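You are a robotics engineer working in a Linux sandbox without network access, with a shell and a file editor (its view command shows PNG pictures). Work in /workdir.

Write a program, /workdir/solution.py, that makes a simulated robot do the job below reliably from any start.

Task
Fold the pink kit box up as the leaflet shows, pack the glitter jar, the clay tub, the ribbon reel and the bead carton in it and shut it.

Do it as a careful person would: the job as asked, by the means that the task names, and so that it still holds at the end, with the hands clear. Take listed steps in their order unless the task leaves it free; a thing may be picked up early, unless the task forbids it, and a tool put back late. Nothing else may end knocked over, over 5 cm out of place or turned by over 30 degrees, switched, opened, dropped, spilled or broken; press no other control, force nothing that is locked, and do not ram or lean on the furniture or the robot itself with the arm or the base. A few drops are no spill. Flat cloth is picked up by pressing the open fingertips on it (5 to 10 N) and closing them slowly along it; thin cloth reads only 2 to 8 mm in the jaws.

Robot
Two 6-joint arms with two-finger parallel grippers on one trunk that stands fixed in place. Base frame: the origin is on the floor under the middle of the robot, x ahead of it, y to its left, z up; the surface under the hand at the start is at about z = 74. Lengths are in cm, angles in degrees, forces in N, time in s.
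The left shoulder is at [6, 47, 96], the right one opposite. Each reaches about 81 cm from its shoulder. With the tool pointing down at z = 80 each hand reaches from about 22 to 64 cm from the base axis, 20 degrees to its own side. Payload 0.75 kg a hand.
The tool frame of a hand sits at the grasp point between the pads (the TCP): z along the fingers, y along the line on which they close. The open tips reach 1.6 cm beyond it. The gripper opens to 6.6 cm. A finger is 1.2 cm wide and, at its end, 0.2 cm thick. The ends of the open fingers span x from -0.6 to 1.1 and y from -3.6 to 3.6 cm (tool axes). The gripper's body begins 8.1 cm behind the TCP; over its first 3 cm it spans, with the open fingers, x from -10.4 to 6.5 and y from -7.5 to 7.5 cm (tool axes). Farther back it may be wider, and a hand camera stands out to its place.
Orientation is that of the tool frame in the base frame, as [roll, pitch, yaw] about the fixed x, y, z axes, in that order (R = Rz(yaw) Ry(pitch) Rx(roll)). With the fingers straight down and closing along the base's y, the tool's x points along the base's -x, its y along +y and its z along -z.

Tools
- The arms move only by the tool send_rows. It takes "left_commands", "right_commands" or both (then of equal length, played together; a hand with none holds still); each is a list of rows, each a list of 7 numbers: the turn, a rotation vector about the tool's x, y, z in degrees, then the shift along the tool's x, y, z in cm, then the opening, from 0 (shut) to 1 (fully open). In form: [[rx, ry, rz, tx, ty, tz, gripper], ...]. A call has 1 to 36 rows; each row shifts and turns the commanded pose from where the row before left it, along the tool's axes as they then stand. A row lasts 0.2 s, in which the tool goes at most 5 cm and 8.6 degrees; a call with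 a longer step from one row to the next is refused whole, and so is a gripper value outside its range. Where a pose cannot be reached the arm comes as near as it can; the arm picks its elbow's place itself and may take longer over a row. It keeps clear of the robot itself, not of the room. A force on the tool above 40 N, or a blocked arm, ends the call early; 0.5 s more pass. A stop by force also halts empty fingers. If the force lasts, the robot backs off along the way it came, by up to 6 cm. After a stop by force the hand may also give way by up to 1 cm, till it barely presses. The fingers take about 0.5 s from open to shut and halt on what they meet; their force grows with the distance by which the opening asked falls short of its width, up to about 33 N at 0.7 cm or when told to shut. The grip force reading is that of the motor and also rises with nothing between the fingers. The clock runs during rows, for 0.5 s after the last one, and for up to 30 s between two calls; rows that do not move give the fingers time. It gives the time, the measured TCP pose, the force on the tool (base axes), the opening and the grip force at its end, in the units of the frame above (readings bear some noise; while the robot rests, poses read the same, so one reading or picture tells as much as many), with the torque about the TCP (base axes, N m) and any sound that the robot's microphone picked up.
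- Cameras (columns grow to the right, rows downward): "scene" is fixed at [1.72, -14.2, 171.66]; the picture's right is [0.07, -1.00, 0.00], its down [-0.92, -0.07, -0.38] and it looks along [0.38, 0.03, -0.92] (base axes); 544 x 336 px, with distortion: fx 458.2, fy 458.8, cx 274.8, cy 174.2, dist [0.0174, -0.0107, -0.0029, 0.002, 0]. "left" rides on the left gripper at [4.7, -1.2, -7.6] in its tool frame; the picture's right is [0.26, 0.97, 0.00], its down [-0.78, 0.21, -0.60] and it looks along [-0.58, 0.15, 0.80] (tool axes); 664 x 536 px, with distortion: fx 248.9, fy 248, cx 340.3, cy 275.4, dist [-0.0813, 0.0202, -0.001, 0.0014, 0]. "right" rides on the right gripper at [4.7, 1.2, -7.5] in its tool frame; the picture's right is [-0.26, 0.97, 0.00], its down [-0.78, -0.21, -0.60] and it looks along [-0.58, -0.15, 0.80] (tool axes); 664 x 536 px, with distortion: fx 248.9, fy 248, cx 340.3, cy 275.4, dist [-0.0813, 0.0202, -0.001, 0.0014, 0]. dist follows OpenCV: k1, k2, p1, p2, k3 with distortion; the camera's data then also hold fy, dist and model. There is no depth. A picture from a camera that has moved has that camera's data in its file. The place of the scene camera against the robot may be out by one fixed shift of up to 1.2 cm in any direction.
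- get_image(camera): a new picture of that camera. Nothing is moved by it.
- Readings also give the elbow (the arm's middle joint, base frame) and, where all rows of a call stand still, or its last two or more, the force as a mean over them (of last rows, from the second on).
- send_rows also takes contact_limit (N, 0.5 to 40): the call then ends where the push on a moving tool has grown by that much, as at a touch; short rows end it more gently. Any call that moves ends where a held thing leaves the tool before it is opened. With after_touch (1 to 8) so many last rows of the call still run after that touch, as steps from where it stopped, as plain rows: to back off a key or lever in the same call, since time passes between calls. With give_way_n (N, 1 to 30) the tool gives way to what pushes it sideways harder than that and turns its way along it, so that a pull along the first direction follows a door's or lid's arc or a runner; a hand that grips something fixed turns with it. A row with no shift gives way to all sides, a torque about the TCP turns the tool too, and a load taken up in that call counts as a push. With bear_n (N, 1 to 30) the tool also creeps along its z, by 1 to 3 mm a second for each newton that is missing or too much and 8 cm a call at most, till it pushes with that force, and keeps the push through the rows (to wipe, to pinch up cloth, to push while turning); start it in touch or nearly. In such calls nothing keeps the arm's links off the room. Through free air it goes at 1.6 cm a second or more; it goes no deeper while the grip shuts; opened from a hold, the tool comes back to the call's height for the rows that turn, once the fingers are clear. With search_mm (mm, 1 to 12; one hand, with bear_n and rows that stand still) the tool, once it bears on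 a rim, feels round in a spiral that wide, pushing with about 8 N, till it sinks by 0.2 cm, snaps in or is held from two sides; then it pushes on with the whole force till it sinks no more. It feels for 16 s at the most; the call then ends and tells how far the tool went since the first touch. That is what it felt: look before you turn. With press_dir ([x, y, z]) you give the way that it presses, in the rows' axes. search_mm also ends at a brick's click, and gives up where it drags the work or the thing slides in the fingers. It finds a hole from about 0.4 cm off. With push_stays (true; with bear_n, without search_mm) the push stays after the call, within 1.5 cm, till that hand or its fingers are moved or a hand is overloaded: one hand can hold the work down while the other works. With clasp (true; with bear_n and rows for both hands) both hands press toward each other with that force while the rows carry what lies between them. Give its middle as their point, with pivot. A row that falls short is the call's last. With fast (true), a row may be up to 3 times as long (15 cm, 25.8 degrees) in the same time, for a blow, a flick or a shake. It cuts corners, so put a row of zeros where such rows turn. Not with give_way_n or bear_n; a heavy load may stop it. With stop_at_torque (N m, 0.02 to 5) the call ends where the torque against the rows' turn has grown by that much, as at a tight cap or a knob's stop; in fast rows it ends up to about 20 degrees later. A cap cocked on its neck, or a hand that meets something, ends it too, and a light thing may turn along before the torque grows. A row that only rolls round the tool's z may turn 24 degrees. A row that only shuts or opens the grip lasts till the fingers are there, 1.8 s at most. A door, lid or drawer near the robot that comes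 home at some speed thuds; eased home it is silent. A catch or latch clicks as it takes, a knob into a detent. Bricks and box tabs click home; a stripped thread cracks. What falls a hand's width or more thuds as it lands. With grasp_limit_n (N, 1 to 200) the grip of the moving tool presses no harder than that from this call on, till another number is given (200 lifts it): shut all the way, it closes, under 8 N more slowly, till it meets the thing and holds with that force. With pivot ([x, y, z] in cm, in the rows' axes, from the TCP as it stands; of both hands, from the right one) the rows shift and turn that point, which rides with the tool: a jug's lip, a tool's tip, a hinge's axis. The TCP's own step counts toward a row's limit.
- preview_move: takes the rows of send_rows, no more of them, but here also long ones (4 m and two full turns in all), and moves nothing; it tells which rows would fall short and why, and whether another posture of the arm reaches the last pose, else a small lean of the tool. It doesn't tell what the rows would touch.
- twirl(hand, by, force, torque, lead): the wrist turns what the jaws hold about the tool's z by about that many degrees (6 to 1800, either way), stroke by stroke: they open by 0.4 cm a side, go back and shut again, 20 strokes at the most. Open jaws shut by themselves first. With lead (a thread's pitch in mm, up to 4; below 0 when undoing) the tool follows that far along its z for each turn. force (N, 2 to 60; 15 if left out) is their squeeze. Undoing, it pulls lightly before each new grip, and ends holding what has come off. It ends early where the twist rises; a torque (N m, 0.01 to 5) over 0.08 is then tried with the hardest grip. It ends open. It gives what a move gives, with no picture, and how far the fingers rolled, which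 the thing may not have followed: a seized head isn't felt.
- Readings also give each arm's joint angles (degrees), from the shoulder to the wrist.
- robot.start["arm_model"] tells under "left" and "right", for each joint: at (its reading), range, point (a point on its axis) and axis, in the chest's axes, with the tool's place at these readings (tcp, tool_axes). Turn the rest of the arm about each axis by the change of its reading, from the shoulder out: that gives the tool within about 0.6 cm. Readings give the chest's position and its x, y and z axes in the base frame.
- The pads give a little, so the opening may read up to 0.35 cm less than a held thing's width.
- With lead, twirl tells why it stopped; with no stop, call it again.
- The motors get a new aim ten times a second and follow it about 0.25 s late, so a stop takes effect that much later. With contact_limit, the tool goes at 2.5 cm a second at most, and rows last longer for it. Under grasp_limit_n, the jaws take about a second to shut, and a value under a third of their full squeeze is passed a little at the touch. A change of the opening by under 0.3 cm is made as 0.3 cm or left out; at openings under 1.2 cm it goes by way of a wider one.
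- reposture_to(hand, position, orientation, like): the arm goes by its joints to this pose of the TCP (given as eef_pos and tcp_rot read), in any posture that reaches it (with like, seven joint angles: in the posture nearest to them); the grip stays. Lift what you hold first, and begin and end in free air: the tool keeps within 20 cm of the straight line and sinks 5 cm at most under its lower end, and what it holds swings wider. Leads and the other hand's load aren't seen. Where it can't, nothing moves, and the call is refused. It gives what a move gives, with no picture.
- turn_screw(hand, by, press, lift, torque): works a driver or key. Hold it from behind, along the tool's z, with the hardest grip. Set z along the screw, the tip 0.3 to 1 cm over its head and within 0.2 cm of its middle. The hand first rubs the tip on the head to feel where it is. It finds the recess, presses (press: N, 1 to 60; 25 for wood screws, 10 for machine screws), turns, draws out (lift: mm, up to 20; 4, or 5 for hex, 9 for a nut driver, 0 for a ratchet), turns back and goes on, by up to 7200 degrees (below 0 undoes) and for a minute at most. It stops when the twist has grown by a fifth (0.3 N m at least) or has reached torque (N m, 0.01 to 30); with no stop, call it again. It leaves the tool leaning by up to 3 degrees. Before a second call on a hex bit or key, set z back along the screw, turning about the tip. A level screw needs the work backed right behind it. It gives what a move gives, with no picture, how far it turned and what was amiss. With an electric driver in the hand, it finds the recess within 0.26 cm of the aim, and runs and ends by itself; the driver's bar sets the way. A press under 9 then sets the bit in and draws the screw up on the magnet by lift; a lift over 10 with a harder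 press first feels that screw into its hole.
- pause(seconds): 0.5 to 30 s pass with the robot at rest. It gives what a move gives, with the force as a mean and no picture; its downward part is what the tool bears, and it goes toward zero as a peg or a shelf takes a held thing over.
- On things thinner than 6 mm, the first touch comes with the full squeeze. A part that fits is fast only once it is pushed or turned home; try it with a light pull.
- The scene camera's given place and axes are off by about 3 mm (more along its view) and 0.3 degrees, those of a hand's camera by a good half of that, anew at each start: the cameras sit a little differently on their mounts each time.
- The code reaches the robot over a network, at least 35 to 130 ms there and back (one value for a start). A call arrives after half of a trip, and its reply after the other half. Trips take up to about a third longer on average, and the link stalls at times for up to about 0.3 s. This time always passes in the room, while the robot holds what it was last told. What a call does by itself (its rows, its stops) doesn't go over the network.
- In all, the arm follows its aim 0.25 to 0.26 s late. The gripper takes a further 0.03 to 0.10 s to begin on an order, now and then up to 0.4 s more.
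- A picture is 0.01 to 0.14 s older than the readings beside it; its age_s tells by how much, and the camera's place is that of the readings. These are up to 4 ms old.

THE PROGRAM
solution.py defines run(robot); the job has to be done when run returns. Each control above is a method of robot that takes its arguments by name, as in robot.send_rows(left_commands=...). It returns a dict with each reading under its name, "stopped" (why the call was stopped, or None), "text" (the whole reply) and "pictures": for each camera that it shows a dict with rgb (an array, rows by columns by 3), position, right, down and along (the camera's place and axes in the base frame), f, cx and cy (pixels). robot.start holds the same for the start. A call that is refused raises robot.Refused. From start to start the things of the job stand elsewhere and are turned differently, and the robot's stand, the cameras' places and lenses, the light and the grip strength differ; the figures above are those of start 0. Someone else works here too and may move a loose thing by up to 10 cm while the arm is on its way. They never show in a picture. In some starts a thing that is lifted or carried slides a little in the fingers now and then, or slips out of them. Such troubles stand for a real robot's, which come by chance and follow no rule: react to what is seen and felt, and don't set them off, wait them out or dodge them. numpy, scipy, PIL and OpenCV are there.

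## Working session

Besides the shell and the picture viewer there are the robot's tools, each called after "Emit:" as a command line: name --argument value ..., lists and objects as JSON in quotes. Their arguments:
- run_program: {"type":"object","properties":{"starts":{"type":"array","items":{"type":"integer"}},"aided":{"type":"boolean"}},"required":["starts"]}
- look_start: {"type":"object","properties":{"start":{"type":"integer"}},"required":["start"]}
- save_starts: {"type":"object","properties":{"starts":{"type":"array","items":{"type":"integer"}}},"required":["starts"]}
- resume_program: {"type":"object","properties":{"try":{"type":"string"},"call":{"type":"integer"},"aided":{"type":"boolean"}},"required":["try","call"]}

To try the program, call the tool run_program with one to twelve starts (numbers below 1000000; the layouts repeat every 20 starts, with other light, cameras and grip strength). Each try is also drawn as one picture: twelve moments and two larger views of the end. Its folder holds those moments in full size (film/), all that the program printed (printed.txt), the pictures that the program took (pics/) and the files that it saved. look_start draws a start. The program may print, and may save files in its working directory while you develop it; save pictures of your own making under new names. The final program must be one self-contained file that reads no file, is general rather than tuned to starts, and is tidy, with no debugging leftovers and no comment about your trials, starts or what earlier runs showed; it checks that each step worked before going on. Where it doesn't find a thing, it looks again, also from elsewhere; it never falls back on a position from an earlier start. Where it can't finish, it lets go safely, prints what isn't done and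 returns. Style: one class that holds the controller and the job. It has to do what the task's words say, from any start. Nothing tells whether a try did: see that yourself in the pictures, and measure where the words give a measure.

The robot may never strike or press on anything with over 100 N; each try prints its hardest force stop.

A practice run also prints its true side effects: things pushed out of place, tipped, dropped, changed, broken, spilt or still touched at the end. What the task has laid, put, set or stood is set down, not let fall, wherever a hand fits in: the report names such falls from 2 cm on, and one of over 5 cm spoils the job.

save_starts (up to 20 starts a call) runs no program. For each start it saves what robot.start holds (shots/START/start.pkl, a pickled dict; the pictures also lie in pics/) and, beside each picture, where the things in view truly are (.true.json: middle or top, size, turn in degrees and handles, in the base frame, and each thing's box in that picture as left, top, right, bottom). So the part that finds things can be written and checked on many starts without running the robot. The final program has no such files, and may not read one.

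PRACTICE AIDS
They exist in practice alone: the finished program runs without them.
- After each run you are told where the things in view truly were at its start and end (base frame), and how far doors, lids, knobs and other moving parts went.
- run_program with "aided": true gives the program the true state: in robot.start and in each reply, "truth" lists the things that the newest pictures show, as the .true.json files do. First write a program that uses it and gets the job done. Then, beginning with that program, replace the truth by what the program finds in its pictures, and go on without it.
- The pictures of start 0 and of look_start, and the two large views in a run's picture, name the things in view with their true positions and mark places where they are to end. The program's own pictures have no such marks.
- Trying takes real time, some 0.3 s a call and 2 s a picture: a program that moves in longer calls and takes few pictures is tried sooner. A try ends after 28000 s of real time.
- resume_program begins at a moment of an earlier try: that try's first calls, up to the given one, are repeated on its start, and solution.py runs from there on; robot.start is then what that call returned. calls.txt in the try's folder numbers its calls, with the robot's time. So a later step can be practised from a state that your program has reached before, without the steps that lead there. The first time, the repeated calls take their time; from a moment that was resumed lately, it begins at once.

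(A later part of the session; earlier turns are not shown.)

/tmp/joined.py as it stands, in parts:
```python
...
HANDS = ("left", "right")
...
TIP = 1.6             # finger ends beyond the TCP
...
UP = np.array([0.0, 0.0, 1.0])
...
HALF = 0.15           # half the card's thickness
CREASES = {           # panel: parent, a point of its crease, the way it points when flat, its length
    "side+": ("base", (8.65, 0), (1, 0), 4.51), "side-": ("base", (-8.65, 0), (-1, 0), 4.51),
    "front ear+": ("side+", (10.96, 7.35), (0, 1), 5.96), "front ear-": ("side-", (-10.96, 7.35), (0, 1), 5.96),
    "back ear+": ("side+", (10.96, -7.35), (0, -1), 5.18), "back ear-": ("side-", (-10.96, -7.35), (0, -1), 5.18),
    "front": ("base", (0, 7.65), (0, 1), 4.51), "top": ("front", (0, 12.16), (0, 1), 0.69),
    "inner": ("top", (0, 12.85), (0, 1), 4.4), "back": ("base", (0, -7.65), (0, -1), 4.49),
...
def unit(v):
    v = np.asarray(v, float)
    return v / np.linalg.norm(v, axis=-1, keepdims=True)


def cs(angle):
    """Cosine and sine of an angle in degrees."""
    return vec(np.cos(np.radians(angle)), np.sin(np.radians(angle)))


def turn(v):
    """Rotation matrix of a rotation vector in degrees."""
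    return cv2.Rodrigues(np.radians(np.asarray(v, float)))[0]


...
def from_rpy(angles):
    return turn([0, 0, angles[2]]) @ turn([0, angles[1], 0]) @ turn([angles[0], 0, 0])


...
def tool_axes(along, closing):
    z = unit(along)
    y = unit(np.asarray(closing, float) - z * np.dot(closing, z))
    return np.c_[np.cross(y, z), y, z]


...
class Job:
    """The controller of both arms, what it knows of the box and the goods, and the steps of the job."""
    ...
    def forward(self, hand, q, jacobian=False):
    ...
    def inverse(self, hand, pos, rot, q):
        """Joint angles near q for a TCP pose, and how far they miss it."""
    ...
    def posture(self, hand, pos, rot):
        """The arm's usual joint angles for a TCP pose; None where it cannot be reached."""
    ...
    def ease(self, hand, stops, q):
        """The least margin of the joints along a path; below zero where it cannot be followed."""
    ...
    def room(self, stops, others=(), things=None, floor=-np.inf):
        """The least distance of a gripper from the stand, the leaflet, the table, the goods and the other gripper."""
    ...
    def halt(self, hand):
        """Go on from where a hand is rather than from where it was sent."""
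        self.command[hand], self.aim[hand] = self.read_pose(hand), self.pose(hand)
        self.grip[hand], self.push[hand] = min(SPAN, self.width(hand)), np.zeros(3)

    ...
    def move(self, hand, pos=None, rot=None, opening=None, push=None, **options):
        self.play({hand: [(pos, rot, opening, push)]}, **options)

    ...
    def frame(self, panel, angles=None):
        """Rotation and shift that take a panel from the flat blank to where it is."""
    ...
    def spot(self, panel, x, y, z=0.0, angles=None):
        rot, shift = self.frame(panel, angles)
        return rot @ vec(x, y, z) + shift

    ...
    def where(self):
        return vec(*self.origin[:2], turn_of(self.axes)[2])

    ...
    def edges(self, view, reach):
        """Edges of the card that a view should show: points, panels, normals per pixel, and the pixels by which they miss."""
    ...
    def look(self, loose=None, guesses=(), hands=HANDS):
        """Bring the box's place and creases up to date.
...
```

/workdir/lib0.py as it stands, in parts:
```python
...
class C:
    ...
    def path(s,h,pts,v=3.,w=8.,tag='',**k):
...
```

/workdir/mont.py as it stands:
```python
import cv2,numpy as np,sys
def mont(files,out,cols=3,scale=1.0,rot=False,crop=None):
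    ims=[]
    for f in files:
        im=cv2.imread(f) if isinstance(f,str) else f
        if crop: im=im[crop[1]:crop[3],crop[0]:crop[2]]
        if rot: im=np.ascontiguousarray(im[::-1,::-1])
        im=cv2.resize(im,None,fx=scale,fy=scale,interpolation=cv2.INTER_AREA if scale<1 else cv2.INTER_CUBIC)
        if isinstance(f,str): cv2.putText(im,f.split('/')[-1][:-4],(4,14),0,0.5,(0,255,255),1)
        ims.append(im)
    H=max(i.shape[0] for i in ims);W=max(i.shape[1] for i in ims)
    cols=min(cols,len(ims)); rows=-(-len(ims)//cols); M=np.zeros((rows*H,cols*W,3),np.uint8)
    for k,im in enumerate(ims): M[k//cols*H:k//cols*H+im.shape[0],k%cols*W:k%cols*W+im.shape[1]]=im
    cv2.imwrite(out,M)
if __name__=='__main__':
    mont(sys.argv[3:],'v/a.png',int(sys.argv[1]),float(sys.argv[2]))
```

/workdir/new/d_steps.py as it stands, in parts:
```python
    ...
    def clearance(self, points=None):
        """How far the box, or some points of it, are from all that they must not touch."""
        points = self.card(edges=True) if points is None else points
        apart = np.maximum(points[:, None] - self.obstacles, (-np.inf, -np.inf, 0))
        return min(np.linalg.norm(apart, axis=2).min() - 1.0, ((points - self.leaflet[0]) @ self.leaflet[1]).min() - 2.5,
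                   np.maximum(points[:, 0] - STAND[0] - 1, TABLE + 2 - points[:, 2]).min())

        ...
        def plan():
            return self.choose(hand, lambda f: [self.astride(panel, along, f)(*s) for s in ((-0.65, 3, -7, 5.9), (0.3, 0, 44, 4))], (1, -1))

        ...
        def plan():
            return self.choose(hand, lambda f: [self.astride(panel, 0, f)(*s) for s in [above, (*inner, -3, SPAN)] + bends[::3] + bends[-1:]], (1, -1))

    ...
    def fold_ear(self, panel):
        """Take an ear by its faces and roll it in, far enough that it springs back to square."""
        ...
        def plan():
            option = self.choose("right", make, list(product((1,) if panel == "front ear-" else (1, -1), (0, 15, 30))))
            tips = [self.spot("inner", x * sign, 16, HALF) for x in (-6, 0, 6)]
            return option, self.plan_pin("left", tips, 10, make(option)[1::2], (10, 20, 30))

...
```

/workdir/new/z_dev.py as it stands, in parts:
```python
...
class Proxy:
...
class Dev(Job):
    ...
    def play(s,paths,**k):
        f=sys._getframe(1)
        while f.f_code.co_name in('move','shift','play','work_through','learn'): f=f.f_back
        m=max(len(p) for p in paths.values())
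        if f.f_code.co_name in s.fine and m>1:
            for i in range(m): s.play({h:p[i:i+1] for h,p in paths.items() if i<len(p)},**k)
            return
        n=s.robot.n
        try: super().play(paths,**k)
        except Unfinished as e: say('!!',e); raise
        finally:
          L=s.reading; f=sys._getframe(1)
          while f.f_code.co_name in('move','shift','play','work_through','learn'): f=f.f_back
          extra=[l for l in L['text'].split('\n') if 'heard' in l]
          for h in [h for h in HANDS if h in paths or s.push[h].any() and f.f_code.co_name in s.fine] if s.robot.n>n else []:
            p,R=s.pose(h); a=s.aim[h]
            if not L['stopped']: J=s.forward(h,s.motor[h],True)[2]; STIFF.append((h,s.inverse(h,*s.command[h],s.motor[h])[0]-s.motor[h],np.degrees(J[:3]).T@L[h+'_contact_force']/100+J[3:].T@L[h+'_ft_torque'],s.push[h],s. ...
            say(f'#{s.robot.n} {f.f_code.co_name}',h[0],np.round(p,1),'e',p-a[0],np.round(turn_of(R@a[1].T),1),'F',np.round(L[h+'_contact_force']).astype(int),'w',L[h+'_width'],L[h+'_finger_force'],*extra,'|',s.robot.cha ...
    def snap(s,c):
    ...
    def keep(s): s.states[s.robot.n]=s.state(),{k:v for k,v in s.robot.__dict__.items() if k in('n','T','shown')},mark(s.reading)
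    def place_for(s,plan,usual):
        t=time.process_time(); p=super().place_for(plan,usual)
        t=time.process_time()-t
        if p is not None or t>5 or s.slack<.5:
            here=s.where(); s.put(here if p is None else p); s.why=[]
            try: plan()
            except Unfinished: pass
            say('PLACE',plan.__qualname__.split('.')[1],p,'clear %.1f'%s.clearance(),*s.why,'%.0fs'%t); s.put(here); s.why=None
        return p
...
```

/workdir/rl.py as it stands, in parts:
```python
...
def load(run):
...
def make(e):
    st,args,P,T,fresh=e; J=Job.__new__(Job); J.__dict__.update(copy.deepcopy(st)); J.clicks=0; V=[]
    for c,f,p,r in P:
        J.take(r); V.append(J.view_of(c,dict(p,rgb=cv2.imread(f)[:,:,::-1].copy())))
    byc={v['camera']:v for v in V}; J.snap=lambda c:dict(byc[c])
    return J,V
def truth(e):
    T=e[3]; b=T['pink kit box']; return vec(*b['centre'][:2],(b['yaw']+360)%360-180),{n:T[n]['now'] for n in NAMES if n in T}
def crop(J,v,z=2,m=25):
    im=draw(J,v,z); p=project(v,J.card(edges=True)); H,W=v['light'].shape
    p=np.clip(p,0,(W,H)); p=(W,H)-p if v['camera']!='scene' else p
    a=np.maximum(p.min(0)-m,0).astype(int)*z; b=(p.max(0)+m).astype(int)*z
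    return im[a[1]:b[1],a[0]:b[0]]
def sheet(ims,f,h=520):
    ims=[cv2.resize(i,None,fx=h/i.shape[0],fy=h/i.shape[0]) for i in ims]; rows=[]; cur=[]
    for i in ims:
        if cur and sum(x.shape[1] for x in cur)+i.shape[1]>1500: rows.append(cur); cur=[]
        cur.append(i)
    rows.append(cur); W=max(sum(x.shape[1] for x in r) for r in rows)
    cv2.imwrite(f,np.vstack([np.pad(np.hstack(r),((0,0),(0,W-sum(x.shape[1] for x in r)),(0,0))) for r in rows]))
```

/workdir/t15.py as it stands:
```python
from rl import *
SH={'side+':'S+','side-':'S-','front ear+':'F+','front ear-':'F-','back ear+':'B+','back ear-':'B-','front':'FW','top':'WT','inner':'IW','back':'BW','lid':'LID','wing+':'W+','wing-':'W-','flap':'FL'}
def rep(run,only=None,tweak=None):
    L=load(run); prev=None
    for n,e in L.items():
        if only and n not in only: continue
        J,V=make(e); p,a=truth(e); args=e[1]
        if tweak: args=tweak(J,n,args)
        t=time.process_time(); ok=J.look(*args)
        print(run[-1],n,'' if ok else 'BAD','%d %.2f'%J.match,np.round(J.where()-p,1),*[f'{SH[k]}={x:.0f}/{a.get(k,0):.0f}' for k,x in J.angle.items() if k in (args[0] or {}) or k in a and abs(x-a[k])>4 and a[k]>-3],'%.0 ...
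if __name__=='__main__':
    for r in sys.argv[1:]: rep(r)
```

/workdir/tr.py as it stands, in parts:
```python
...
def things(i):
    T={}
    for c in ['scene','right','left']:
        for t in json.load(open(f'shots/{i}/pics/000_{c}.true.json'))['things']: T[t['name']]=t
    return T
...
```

```bash
cd /workdir && cat vt.py | head -30; cat > t18.py <<'E'
from rl import *
run,ns=sys.argv[1],list(map(int,sys.argv[2:]))
L=load(run); ims=[]
for n in ns:
    J,V=make(L[n]); ok=J.look(*L[n][1]); print(n,ok,J.match,{k:round(a) for k,a in J.angle.items() if abs(a)>2})
    for v in V: ims.append(crop(J,v))
sheet(ims,'v/a.png')
E
python3 t18.py 052_start8 342
```

```text
import pickle,sys,time,numpy as np,cv2
from tr import things
from mont import mont
np.set_printoptions(precision=2,suppress=True,linewidth=200)
import glob
src=''.join(open(f).read() for f in sorted(glob.glob('/workdir/new/[a-e]_*.py')))
open('/tmp/joined.py','w').write(src); exec(compile(src,'/tmp/joined.py','exec'))
class Rb: pass
def job(i):
    r=Rb(); r.start=pickle.load(open(f'/workdir/shots/{i%20}/start.pkl','rb')); return Job(r)
def true(i):
    b=things(i)['pink kit box']; return vec(*b['centre'][:2],(b['yaw']+360)%360-180)
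def draw(J,v,z=2):
    im=cv2.resize(np.clip(v['rgb'],0,255).astype(np.uint8)[:,:,::-1],None,fx=z,fy=z,interpolation=cv2.INTER_CUBIC)
    P,pn,n,m=J.edges(v,3)
    for p,k in zip(project(v,P),m): cv2.circle(im,tuple(((p+.5)*z-.5).round().astype(int).tolist()),1+(z>1),(0,200,0) if abs(k)<1.5 else (255,0,0) if np.isnan(k) else (0,255,255),-1)
    return im if v['camera']=='scene' else im[::-1,::-1].copy()
342 True (np.int64(638), np.float64(0.8285714285714286)) {'side+': 86, 'side-': 86, 'back ear+': 86, 'back ear-': 88}
```

View /workdir/v/a.png

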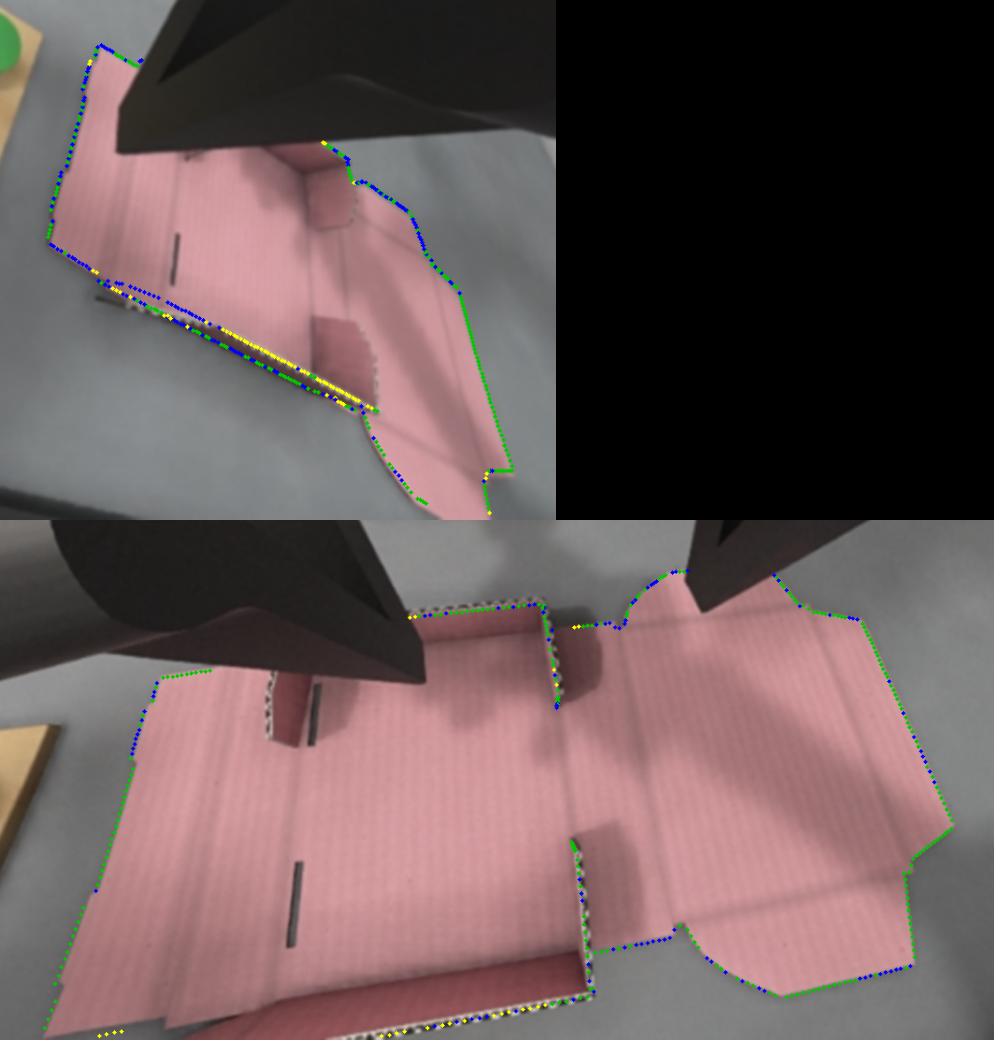

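```bash
cd /workdir && cat dry2.py; ./seg 052_start10 246 286; ./seg 052_start9 183 201; ./lg 049 '!!' | cut -c1-150
```

```text
# dry run from a saved state
import pickle,sys,os,glob,numpy as np
src=open('/workdir/solution.py').read(); os.makedirs('/tmp/dry',exist_ok=True); os.chdir('/tmp/dry'); G={}; exec(compile(src,'/workdir/solution.py','exec'),G)
from scipy.spatial.transform import Rotation as Rot
st=pickle.load(open(glob.glob(f'/workdir/runs/{G["FROM"][0]}*/states.pkl')[0],'rb'))[G['FROM'][1]]
J=G['Job'].__new__(G['Job']); J.__dict__.update(st)
class R:
    def __init__(s):
        s.r=dict(stopped=None,text='',clock=0); s.q={}
        start=pickle.load(open('/workdir/shots/4/start.pkl','rb')); s.r.update({k:v for k,v in start.items() if k not in('arm_model','text')})
        for h in ('left','right'):
            J.reading=s.r; q=J.posture(h,*J.command[h])
            s.put(h,*J.command[h],q,J.grip[h])
        s.start=s.r
    def put(s,h,p,M,q,w):
        s.q[h]=J.inverse(h,p,M,q)[0]; s.r[h+'_eef_pos']=p; s.r[h+'_tcp_rot']=Rot.from_matrix(M).as_euler('xyz',degrees=True); s.r[h+'_width']=w; s.r[h+'_joint angles']=np.insert(s.q[h],2,0)
    def send_rows(s,**k):
        s.r=dict(s.r)
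        for h in ('left','right'):
            if h+'_commands' not in k: continue
            p=np.array(s.r[h+'_eef_pos'],float); M=G['from_rpy'](s.r[h+'_tcp_rot']); n=len(k[h+'_commands'])
            for row in k[h+'_commands']:
                p=p+M@np.array(row[3:6]); M=M@G['turn'](row[:3]); s.put(h,p,M,s.q[h],row[6]*6.6)
        s.r['clock']+=n*.2+.5
        return s.r
    def get_image(s,camera): return s.r
    def pause(s,seconds): return s.r
try: G['run'](R()); print('dry ok')
finally: os.system('grep "chose" log.txt')
#246 LOOK 567 0.77 [42. -21.3 2.5] err [0.1 -0.1 0.5] F-=-0/-16? B+=89/88 t=539 cpu 1
PLACE fold_ear [35.5 -23. -6. ] clear 0.4 r:(-1,0) goods 4.7 l:(20,0,0,0) all 1.5 2s
#249 clamp r [50.8 -20.8 77.8] e [-0.08 0.04 -0.08] [-0.1 0.3 -0. ] F [-6 -4 3] w 0.2 22.1 | S+=85 box=(41.8,-21.1,2.0)
#250 clamp r [50.9 -20.8 77.8] e [-0.04 0.06 -0.08] [-0.1 0.2 -0. ] F [4 1 -1] w 0.2 22.7 | box=(41.9,-21.1,2.0)
#251 slide_box r [44.5 -24. 77.8] e [0.06 -0.09 -0.06] [-0.2 0.4 0.5] F [7 3 -2] w 0.2 22.0 | box=(35.5,-23.1,-5.0)
#256 LOOK 659 0.86 [35.5 -23.2 -5.2] err [0. -0.1 -0.2] F-=-0/-16? t=558 cpu 0
#264 clamp r [45.5 -12.5 78.4] e [0.03 -0.14 -0.09] [-0.4 -0.1 -0.4] F [2 1 3] w 0.22 22.0 | S+=87 F+=0
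#266 act r [42.5 -20. 78.7] e [0.01 0.14 0.01] [-0.2 -0.2 -0.1] F [-5 -4 0] w 0.22 13.8 | FW=-1 IW=1 S+=88 F+=147 box=(35.7,-23.0,-5.0)
#267 pause box=(35.8,-23.0,-4.0)
#268 act r [40.9 -16.3 78.9] e [0.05 -0.02 0.05] [-0.1 -0.4 0.1] F [-3 -3 0] w 0.22 13.7 | FW=-3 WT=1 IW=2 F+=90 box=(35.7,-23.1,-5.0) tilt=1
#269 act r [41. -16.1 79.1] e [0.21 0.18 0.21] [0. -0.5 -0.1] F [-4 -4 2] w 2.02 0.0 | FW=-1 WT=0 IW=0 S+=86 F+=87 tilt=0
#270 act r [41.1 -16.1 82.7] e [-0.08 0.24 -0.15] [-0.1 -0.2 0. ] F [0 1 -3] w 2.02 0.1 | 
#271 unpin l [30. -4.6 84.2] e [0.09 -0.26 -0.35] [0.2 -0.2 0.1] F [3 -7 -2] w 0.0 17.4 | box=(35.6,-22.9,-5.0)
#275 LOOK 656 0.86 [35.6 -23. -4.5] err [0. -0.1 0.5] F+=87/87 F-=-0/-16? t=601 cpu 1
PLACE fold_ear None clear 0.5 r:none 9s
TROUBLE Unfinished('the right hand finds no way to its work')
#276 let_go l [29.1 9.7 95.2] e [-0.09 0.11 0.06] [-0. 0.1 -0. ] F [2 -3 0] w 6.58 0.1 | 
#277 let_go l [29. 12. 100.4] e [-0.08 0.24 -0.25] [0.7 0.3 -0.1] F [0 0 -2] w 6.58 0.0 | 
#278 let_go l [29. 12. 103.4] e [-0.1 0.24 -0.29] [0.7 0.2 -0.2] F [0 -1 -3] w 6.58 0.1 | 
#279 let_go r [37.5 -30. 94.6] e [-0.11 -0.07 -0.02] [-0.1 0.1 0. ] F [6 3 0] w 6.6 0.1 | 
#280 let_go r [38.3 -29.8 100.6] e [0.02 0.08 0.07] [0.1 -0.2 -0. ] F [0 1 -3] w 6.6 0.0 | 
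#281 let_go r [38.3 -29.9 103.7] e [0.02 0.06 0.15] [-0. -0.2 -0.2] F [2 1 -2] w 6.6 0.0 | 
#285 LOOK 658 0.86 [35.6 -23. -4.5] err [0. -0.1 0.5] F-=-0/-16? t=621 cpu 1
PLACE fold_ear None clear 0.5 r:none 9s
TROUBLE Unfinished('the right hand finds no way to its work')
#286 let_go l [29.1 10.1 95. ] e [-0.06 0.07 -0.19] [0.2 0.2 0. ] F [1 2 1] w 6.58 0.0 | 
#183 LOOK 591 0.73 [39. -13.7 -12.2] err [-0.4 -0. -0.2] S-=83/84 F+=-0/-7 F-=-0/-6? B+=-0/-7 B-=0/-6 W-=1/1? t=383 cpu 1
#187 stroke r [32.2 -12.4 75.8] e [-0.45 0.02 0.05] [-0.5 0.5 -0.4] F [-8 -7 22] w 4.8 0.0 | box=(39.1,-13.6,-12.0)
#188 stroke r [34.3 -12.7 76.5] e [-0.58 0.12 0.14] [-2. -1.9 3.2] F [-15 -8 30] w 2.83 8.6 | F-=-22 S-=145 B-=-22 box=(39.2,-13.5,-12.0)
#189 pause F-=-36 S-=148 B-=-36 box=(39.3,-13.5,-12.0)
!! a move ended early: stopped in row 1 (right hand): the force on the tool passed its limit at 47 N (the readings are from after the stop); the commanded pose is now the meas
#190 stroke r [34.1 -12.6 76.7] e [0. 0. 0.] [0. 0. 0.] F [1 2 4] w 3.48 1.0 | F-=-14 S-=130 B-=-14
TROUBLE Unfinished('a move ended early: stopped in row 1 (right hand): the force on the tool passed its limit at 47 N (the readings are from after the stop); the commanded pos
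#191 let_go l [28.8 19.3 95.6] e [-0.09 0.08 -0.04] [0.2 0.3 0.1] F [1 -1 -2] w 6.55 0.0 | S-=132 box=(39.4,-13.5,-12.0)
#192 let_go l [28.9 21.3 101.2] e [0.05 -0.04 0.06] [0.1 -0.3 -0.2] F [0 -1 -3] w 6.55 0.0 | 
#193 let_go l [28.8 21.4 104.3] e [-0.01 0.04 0.12] [0.2 -0.4 -0.1] F [0 -1 -2] w 6.55 0.1 | 
#194 let_go r [33.9 -12.4 77.1] e [-0.2 0.21 0.33] [0.3 0.1 0.3] F [6 6 1] w 4.75 0.1 | S-=107 box=(39.8,-13.4,-12.0)
#195 let_go r [36.5 -13. 81.8] e [-0.15 -0.16 -0.19] [0. -0.1 0.1] F [0 0 -4] w 4.78 0.1 | S-=88 box=(41.0,-13.8,-13.0)
#196 let_go r [36.5 -13. 84.8] e [-0.1 -0.16 -0.25] [0. -0.2 -0. ] F [1 0 -3] w 4.78 0.1 | 
#201 LOOK 524 0.67 [40.6 -13.8 -13.1] err [-0.4 0. -0.1] S-=88/88 F+=-0/-7 F-=-0/-14? B+=-0/-7 B-=0/-14 W-=1/1? t=415 cpu 5
== 049_start0
== 049_start1
!! a move ended early: stopped in row 4 (left hand): the force on the tool changed by as much as was asked; the commanded pose now lies on the row's l
!! a move ended early: stopped in row 4 (left hand): the force on the tool changed by as much as was asked; the commanded pose now lies on the row's l
!! a move ended early: stopped in row 4 (left hand): the force on the tool changed by as much as was asked; the commanded pose now lies on the row's l
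!! a move ended early: stopped in row 4 (left hand): the force on the tool changed by as much as was asked; the commanded pose now lies on the row's l
== 049_start2
!! a move ended early: stopped in row 11 (right hand): the held thing left the tool; the commanded pose is now the measured one
!! a move ended early: stopped in row 1 (left hand): the held thing left the tool; the commanded pose is now the measured one
!! a move ended early: stopped in row 1 (left hand): the force on the tool passed its limit at 40 N (the readings are from after the stop); the comman
== 049_start5
!! a move ended early: stopped in row 4 (left hand): the held thing left the tool; the commanded pose is now the measured one
!! a move ended early: stopped in row 1 (left hand): the force on the tool passed its limit at 41 N (the readings are from after the stop); the comman
!! a move ended early: stopped in row 18 (left hand): the force on the tool passed its limit at 40 N (the readings are from after the stop); the comma
```

```bash
cd /workdir && cat > st.py <<'E'
# offline: load a saved state into a Dev with a kinematic robot
import pickle,sys,os,copy,time,numpy as np
from scipy.spatial.transform import Rotation as Rot
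import glob
src=''.join(open(f).read() for f in sorted(glob.glob('/workdir/new/[a-ez]_*.py')))
os.makedirs('/tmp/dry/s',exist_ok=True); os.chdir('/tmp/dry/s'); open('/tmp/joined2.py','w').write(src); exec(compile(src,'/tmp/joined2.py','exec'))
def say(*a):
    if VERB or not str(a[0]).startswith('#'): print(*a)
VERB=False
class R:
    Refused=Exception
    def __init__(s,J):
        s.J=J; s.r=dict(stopped=None,text='',clock=0); s.q=dict(J.motor); s.start=s.r
        for h in HANDS: s.put(h,*J.forward(h,J.motor[h]),J.grip[h]); s.r[h+'_contact_force']=np.zeros(3); s.r[h+'_ft_torque']=np.zeros(3); s.r[h+'_finger_force']=0
    def put(s,h,p,M,w):
        s.q[h]=s.J.inverse(h,p,M,s.q[h])[0]; s.r[h+'_eef_pos']=p; s.r[h+'_tcp_rot']=Rot.from_matrix(M).as_euler('xyz',degrees=True); s.r[h+'_width']=w; s.r[h+'_joint angles']=np.insert(s.q[h],2,0)
    def send_rows(s,**k):
        s.r=dict(s.r)
        for h in HANDS:
            if h+'_commands' not in k: continue
            p=np.array(s.r[h+'_eef_pos'],float); M=from_rpy(s.r[h+'_tcp_rot']); n=len(k[h+'_commands'])
            for row in k[h+'_commands']:
                p=p+M@np.array(row[3:6]); M=M@turn(row[:3]); s.put(h,p,M,row[6]*6.6)
        s.r['clock']+=n*.2+.5
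        return s.r
    def pause(s,seconds): return s.r
Dev.look=lambda s,*a,**k:True
Dev.clamp=lambda s,h,*a:s.move(h,opening=0)
def state(run,n):
    S=pickle.load(open(f'/workdir/runs/{run}/states.pkl','rb'))[n][0]
    c=Dev.__new__(Dev); c.__dict__.update(S); c.states={}; c.looks=[]; r=R(c); c.robot=Proxy(r); c.reading=r.r
    for h in HANDS: c.lag[h]=c.lag[h]*0; c.halt(h)
    return c
E
cat > t19.py <<'E'
from st import *
c=state('052_start10',275); print(c.nearest,c.leaflet,c.board,c.where(),c.offset)
panel='front ear-'; side='side-'; sign=-1; y=11.65
def at(flip, angle, opening, lift=0, lead=0):
    rot, _ = c.frame(panel, {panel: max(angle, lead), side: 88})
    grip = tool_axes(-sign * rot[:, 0], rot[:, 2] * flip)
    return c.spot(panel, sign * (11.4 + lift), y, 0, {panel: angle, side: min(c.angle[side], 88)}) - grip[:, 2] * TIP, grip, opening
def make(option):
    (flip, lead), first = option, 0
    opening = 2.6 + lead / 25
    return [at(flip, first, opening, 4, lead), at(flip, first, opening, 0, lead), at(flip, max(first, lead), opening)] + [at(flip, angle, 0.0) for angle in np.linspace(max(first, lead), 148, 10)[1:]]
for pl in [(35.6,-23,-4.5),(34,-23,-12),(34,-23,-24),(34,-26,-12),(34,-20,-12),(34,-20,-24),(36,-23,-24),(34,-22,-36)]:
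    c.put(pl); out=[]
    for o in product((1,-1),(0,30)):
        st=make(o); q=c.posture('right',*st[0][:2]); out.append((o,None if q is None else (round(c.ease('right',st,q),1),round(c.room(st),1))))
    print(pl,'clear %.1f'%c.clearance(),out)
E
python3 t19.py
```

```text
33.70239026392853 (array([ 65.7 , -22.02,  74.  ]), array([-0.91,  0.05,  0.41])) [[31.6  13.33]
 [33.8  -3.74]
 [53.69 -1.17]
 [51.48 15.9 ]] [ 35.62 -22.98  -4.53] {'left': array([-0.48, -0.14,  0.01,  1.4 , -0.01, -0.54]), 'right': array([ 0.55,  0.25, -0.5 , -1.72,  0.47, -2.02])}
(35.6, -23, -4.5) clear 0.5 [((1, 0), (np.float64(-123.9), np.float64(1.7))), ((1, 30), (np.float64(-0.8), np.float64(1.7))), ((-1, 0), (np.float64(15.5), np.float64(1.7))), ((-1, 30), (np.float64(15.5), np.float64(1.7)))]
(34, -23, -12) clear 0.2 [((1, 0), (np.float64(-133.6), np.float64(1.7))), ((1, 30), (np.float64(7.3), np.float64(1.7))), ((-1, 0), (np.float64(15.7), np.float64(1.7))), ((-1, 30), (np.float64(15.7), np.float64(1.5)))]
(34, -23, -24) clear -0.7 [((1, 0), None), ((1, 30), (np.float64(16.9), np.float64(2.2))), ((-1, 0), (np.float64(16.9), np.float64(2.2))), ((-1, 30), (np.float64(16.9), np.float64(2.2)))]
(34, -26, -12) clear 1.8 [((1, 0), (np.float64(-130.7), np.float64(1.7))), ((1, 30), (np.float64(5.2), np.float64(1.7))), ((-1, 0), (np.float64(14.4), np.float64(1.7))), ((-1, 30), (np.float64(14.4), np.float64(1.5)))]
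(34, -20, -12) clear -0.7 [((1, 0), (np.float64(-136.1), np.float64(1.7))), ((1, 30), (np.float64(9.1), np.float64(1.7))), ((-1, 0), (np.float64(17.1), np.float64(1.7))), ((-1, 30), (np.float64(17.1), np.float64(1.5)))]
(34, -20, -24) clear -0.7 [((1, 0), None), ((1, 30), (np.float64(18.4), np.float64(2.2))), ((-1, 0), (np.float64(18.3), np.float64(2.2))), ((-1, 30), (np.float64(18.3), np.float64(2.2)))]
(36, -23, -24) clear -0.4 [((1, 0), (np.float64(-142.7), np.float64(3.6))), ((1, 30), (np.float64(14.7), np.float64(3.2))), ((-1, 0), (np.float64(17.5), np.float64(4.1))), ((-1, 30), (np.float64(17.5), np.float64(3.2)))]
(34, -22, -36) clear -0.6 [((1, 0), None), ((1, 30), (np.float64(18.5), np.float64(1.8))), ((-1, 0), (np.float64(18.5), np.float64(2.5))), ((-1, 30), (np.float64(18.5), np.float64(1.8)))]
```

```bash
cd /workdir && cat > t19.py <<'E'
from st import *
c=state('052_start10',275)
op=Job.place_for
def pf(s,plan,usual):
    def p2():
        s.why=[]
        try: return plan()
        finally: print(np.round(s.where(),1),'%.1f'%s.slack,*s.why); s.why=None
    r=op(s,p2,usual); print(r); raise SystemExit
Dev.place_for=pf
c.fold_ear('front ear-')
E
python3 t19.py
```

```text
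[ 35.6 -23.   -4.5] -9.0 r:none
[ 37. -23. -30.] -1.3 r:(1,15) ease 1.6 l:none
[ 40. -23. -12.] -0.8 r:(1,30) ease 0.2 l:none
[ 40.  -21.5 -42. ] -2.3 r:(1,15) goods 2.2 l:none
[ 38.5 -23.    6. ] -9.0 r:none
[ 34. -23.  12.] -9.0 r:none
[ 34. -23. -42.] -2.1 r:(1,15) goods 2.7 l:none
[ 34.  -24.5 -24. ] -1.0 r:(1,30) stand 2.2 l:none
[ 43.  -21.5   6. ] -9.0 r:none
[ 34. -20.  36.] -9.0 r:none
[ 43. -23. -24.] -1.8 r:(1,30) ease 2.7 l:none
[ 37. -26. -18.] -0.8 r:(1,30) ease 2.2 l:none
[ 34. -26.   0.] -9.0 r:none
[ 40. -23.  24.] -9.0 r:none
[ 38.5 -26.  -36. ] -2.0 r:(1,15) ease 1.9 l:none
[ 44.5 -21.5 -42. ] -2.8 r:(1,15) goods 2.6 l:none
[ 37. -26.  12.] -9.0 r:none
[ 43.  -24.5  -6. ] -9.0 r:none
[ 40. -26.   0.] -9.0 r:none
[ 37.  -21.5  42. ] -9.0 r:none
[ 35.5 -24.5  30. ] -9.0 r:none
[ 34.  -27.5 -36. ] -1.9 r:(1,15) ease 3.0 l:none
[ 46. -23. -12.] -9.0 r:none
[ 43.  -24.5  18. ] -9.0 r:none
None
```

```bash
cd /workdir && cat > t19.py <<'E'
from st import *
c=state('052_start10',275)
panel='front ear-'; side='side-'; sign=-1; y=11.65
def at(flip, angle, opening, lift=0, lead=0):
    rot, _ = c.frame(panel, {panel: max(angle, lead), side: 88})
    grip = tool_axes(-sign * rot[:, 0], rot[:, 2] * flip)
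    return c.spot(panel, sign * (11.4 + lift), y, 0, {panel: angle, side: min(c.angle[side], 88)}) - grip[:, 2] * TIP, grip, opening
def make(option):
    (flip, lead), first = option, 0
    opening = 2.6 + lead / 25
    return [at(flip, first, opening, 4, lead), at(flip, first, opening, 0, lead), at(flip, max(first, lead), opening)] + [at(flip, angle, 0.0) for angle in np.linspace(max(first, lead), 148, 10)[1:]]
hand='left'
for pl in [(34,-26,-12),(37,-26,-18),(34,-24.5,-18),(35.6,-23,-4.5)]:
  c.put(pl)
  for o in ((1,30),(-1,0)):
    others=make(o)[1::2]; res=[]
    tips=[c.spot("inner", x, 16.5, HALF) for x in (-6, 0, 4,7)]
    for lean,tip,swivel,roll in product((0,10,20,30,40,50),range(4),(30,0,-30,-60),range(0,360,45)):
        away = turn(UP * swivel) @ unit((c.model[hand]["point"][1] - tips[tip]) * (1, 1, 0))
        rot = tool_axes(-UP * cs(lean)[0] - away * cs(lean)[1], away) @ turn(UP * roll)
        pos = tips[tip] - rot[:, 2] * TIP + UP * (0.6 * abs(rot[2, 0]) + 0.2 * abs(rot[2, 1]))
        st=[(pos + 5 * UP, rot, 0.0), (pos, rot, 0.0)]
        q=c.posture(hand,*st[0][:2])
        if q is None: continue
        e=c.ease(hand,st,q)
        if e<0: continue
        a,b=c.room(st),c.room(st,others)
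        res.append((round(min(e/3,b),1),round(e,1),round(a,1),round(b,1),lean,tip,swivel,roll))
    print(pl,o,'clear %.1f'%c.clearance(),[tuple(map(float,r)) for r in sorted(res)[::-1][:3]])
E
python3 t19.py; grep -n "flip" /workdir/src/* 2>/dev/null | head -0; python3 - <<'E'
import sys; sys.path.insert(0,'/workdir')
import tr
for i in range(20):
    T=tr.things(i); b=T['pink kit box']; g=T['kit goods board']; l=T.get('leaflet',{})
    print(i,b['centre'][:2],(b['yaw']+360)%360-180,g['centre'][:2],g['yaw'],l.get('centre'))
E
```

```text
(34, -26, -12) (1, 30) clear 1.8 [(0.2, 6.7, 0.2, 0.2, 40.0, 2.0, -30.0, 225.0), (0.2, 1.6, 1.7, 0.2, 30.0, 2.0, -30.0, 0.0), (0.1, 1.8, 1.1, 0.1, 30.0, 2.0, -30.0, 315.0)]
(34, -26, -12) (-1, 0) clear 1.8 [(-0.3, 3.4, -0.3, -0.3, 50.0, 3.0, -30.0, 90.0), (-0.3, 3.0, -0.3, -0.3, 50.0, 3.0, -30.0, 0.0), (-0.7, 0.8, 0.1, -0.7, 40.0, 3.0, -30.0, 90.0)]
(37, -26, -18) (1, 30) clear 1.8 [(0.2, 0.6, 0.6, 0.6, 50.0, 2.0, -30.0, 90.0), (0.1, 0.2, 0.2, 0.2, 50.0, 2.0, -30.0, 180.0), (0.0, 0.1, 0.2, 0.2, 50.0, 2.0, -30.0, 0.0)]
(37, -26, -18) (-1, 0) clear 1.8 [(-0.9, 1.1, -0.9, -0.9, 50.0, 0.0, -60.0, 180.0), (-0.9, 1.1, -0.9, -0.9, 50.0, 0.0, -60.0, 0.0), (-1.0, 0.5, -0.1, -1.0, 50.0, 2.0, -30.0, 45.0)]
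(34, -24.5, -18) (1, 30) clear 1.2 [(0.1, 2.1, 0.1, 0.1, 50.0, 3.0, -30.0, 90.0), (-0.1, 6.0, -0.1, -0.1, 40.0, 2.0, -30.0, 270.0), (-0.2, 6.0, -0.2, -0.2, 40.0, 2.0, -30.0, 90.0)]
(34, -24.5, -18) (-1, 0) clear 1.2 [(-0.3, 2.1, 0.1, -0.3, 50.0, 3.0, -30.0, 90.0), (-0.3, 1.7, -0.3, -0.3, 50.0, 3.0, -30.0, 0.0), (-0.9, 7.2, -0.9, -0.9, 50.0, 0.0, -60.0, 180.0)]
(35.6, -23, -4.5) (1, 30) clear 0.5 [(1.2, 6.9, 1.2, 1.2, 30.0, 3.0, -30.0, 315.0), (1.1, 6.9, 1.1, 1.1, 30.0, 3.0, -30.0, 45.0), (0.8, 6.7, 0.8, 0.8, 30.0, 3.0, -30.0, 0.0)]
(35.6, -23, -4.5) (-1, 0) clear 0.5 [(-0.4, 10.9, -0.4, -0.4, 50.0, 3.0, -30.0, 270.0), (-0.4, 10.3, -0.4, -0.4, 40.0, 3.0, -30.0, 270.0), (-0.5, 11.0, -0.5, -0.5, 50.0, 3.0, -30.0, 90.0)]
0 [42.1, -18.5] 10.0 [37.4, 10.7] -80.0 None
1 [34.8, -16.7] -19.0 [34.4, 17.3] -87.0 [62.7, -14.5, 87.3]Traceback (most recent call last):
  File "<stdin>", line 4, in <module>
KeyError: 'kit goods board'
```

```bash
cd /workdir && cat > t20.py <<'E'
from rl import *
from t15 import SH
for run in sys.argv[1:]:
    L=load(run); out=[]
    for n,e in L.items():
        loose=e[1][0]
        if not loose: continue
        main=next(iter(loose))
        if 'side' in main and e[0]['angle'][main]>30: continue
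        J,V=make(e); p,a=truth(e); keep=[]
        of=J.fit
        def fit(views,*x,**k): keep[:]=views; return of(views,*x,**k)
        J.fit=fit; ok=J.look(*e[1]); own=J.carries[list(CREASES).index(main)]; c=[]
        for v in keep:
            _,pn,_,m=J.edges(v,3); c.append('%d/%d'%((abs(m[own[pn]])<1.5).sum(),own[pn].sum()))
        out.append(f'{SH[main]}={J.angle[main]:.0f}/{a.get(main,0):.0f}:'+','.join(c))
    print(run,*out,flush=True)
E
(timeout 560 python3 t20.py 052_start8 052_start0 052_start10 > /tmp/o1 &) ; timeout 560 python3 t20.py 052_start9 052_start7 049_start1; sleep 5; cat /tmp/o1
```

```text
052_start9 S+=0/0:60/60,56/77 S+=18/18:60/62,48/77 S-=21/22:87/94,4/16 B-=88/87:0/0,18/27 B+=88/88:7/10,21/27 F+=88/87:0/0,8/8 F-=89/88:1/1,16/20 FW=24/23:39/62,51/57 FW=50/46:36/75,38/41 FW=90/89:39/51,78/134 BW=34/35:73/87,118/150 W+=89/89:35/42,43/51 W-=91/91:33/36,47/51 FL=61/61:3/11,39/47 BW=84/87:17/81,43/96
052_start7 S+=18/19:53/54,65/86 S-=20/20:89/96,7/14 B-=87/87:0/0,21/27 B+=88/88:7/10,20/27 F+=89/88:0/0,10/11 F-=89/88:11/14,17/20 FW=23/23:78/88,62/65 FW=48/47:46/49,59/64 FW=87/89:46/59,61/105 BW=8/5:68/74,47/131 BW=-4/-2:95/128,155/205 BW=-4/7:0/119,0/191 BW=-4/3:0/140,1/192 BW=-4/4:0/142,0/172 BW=-4/0:0/142,1/186
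049_start1 S+=19/18:54/54,71/76 S-=20/22:91/96,9/10 B-=88/88:0/0,23/27 B+=87/87:10/10,22/26 F+=87/87:0/0,8/8 F-=88/88:2/3,16/16 FW=27/26:61/75,55/56 FW=88/89:53/65,48/48 BW=39/40:90/96,152/175 W+=89/89:41/42,41/51 W-=87/87:39/44,46/52 FL=57/58:7/10,50/52 BW=85/88:70/83,42/51
052_start8 S+=-0/0:23/31,72/78 S+=-0/0:23/34,72/77 S+=17/18:16/25,67/72 S-=19/21:93/96,12/14 B-=89/88:0/0,19/27 B+=87/86:9/9,21/27 F+=0/88:0/0,0/0 F+=18/87:0/2,2/2 F+=18/87:0/0,1/2 F+=19/87:0/0,0/4
052_start0 S+=17/18:20/27,66/71 S-=21/22:94/96,23/26 B-=88/87:1/9,19/27 B+=88/88:0/0,17/27 F+=86/86:0/0,3/3 F-=87/87:2/4,19/20 FW=26/25:63/91,47/50 FW=52/49:29/39,58/60 FW=88/89:27/55,36/48 BW=43/44:62/79,140/159 W+=88/88:45/52,25/26 W-=88/87:31/37,44/53 FL=58/59:8/10,32/39 BW=84/87:93/103,53/62
052_start10 S+=-0/0:29/32,58/68 S+=0/0:30/30,59/67 S+=18/18:23/26,55/64 S-=20/22:84/96,22/23 B-=88/87:0/0,22/27 B+=89/88:0/0,8/13 F+=87/87:0/0,11/11 F-=-0/-16:11/41,0/0 F-=-0/-16:11/40,0/0 F-=3/-16:1/35,0/0 F-=-0/-16:11/40,0/0
```

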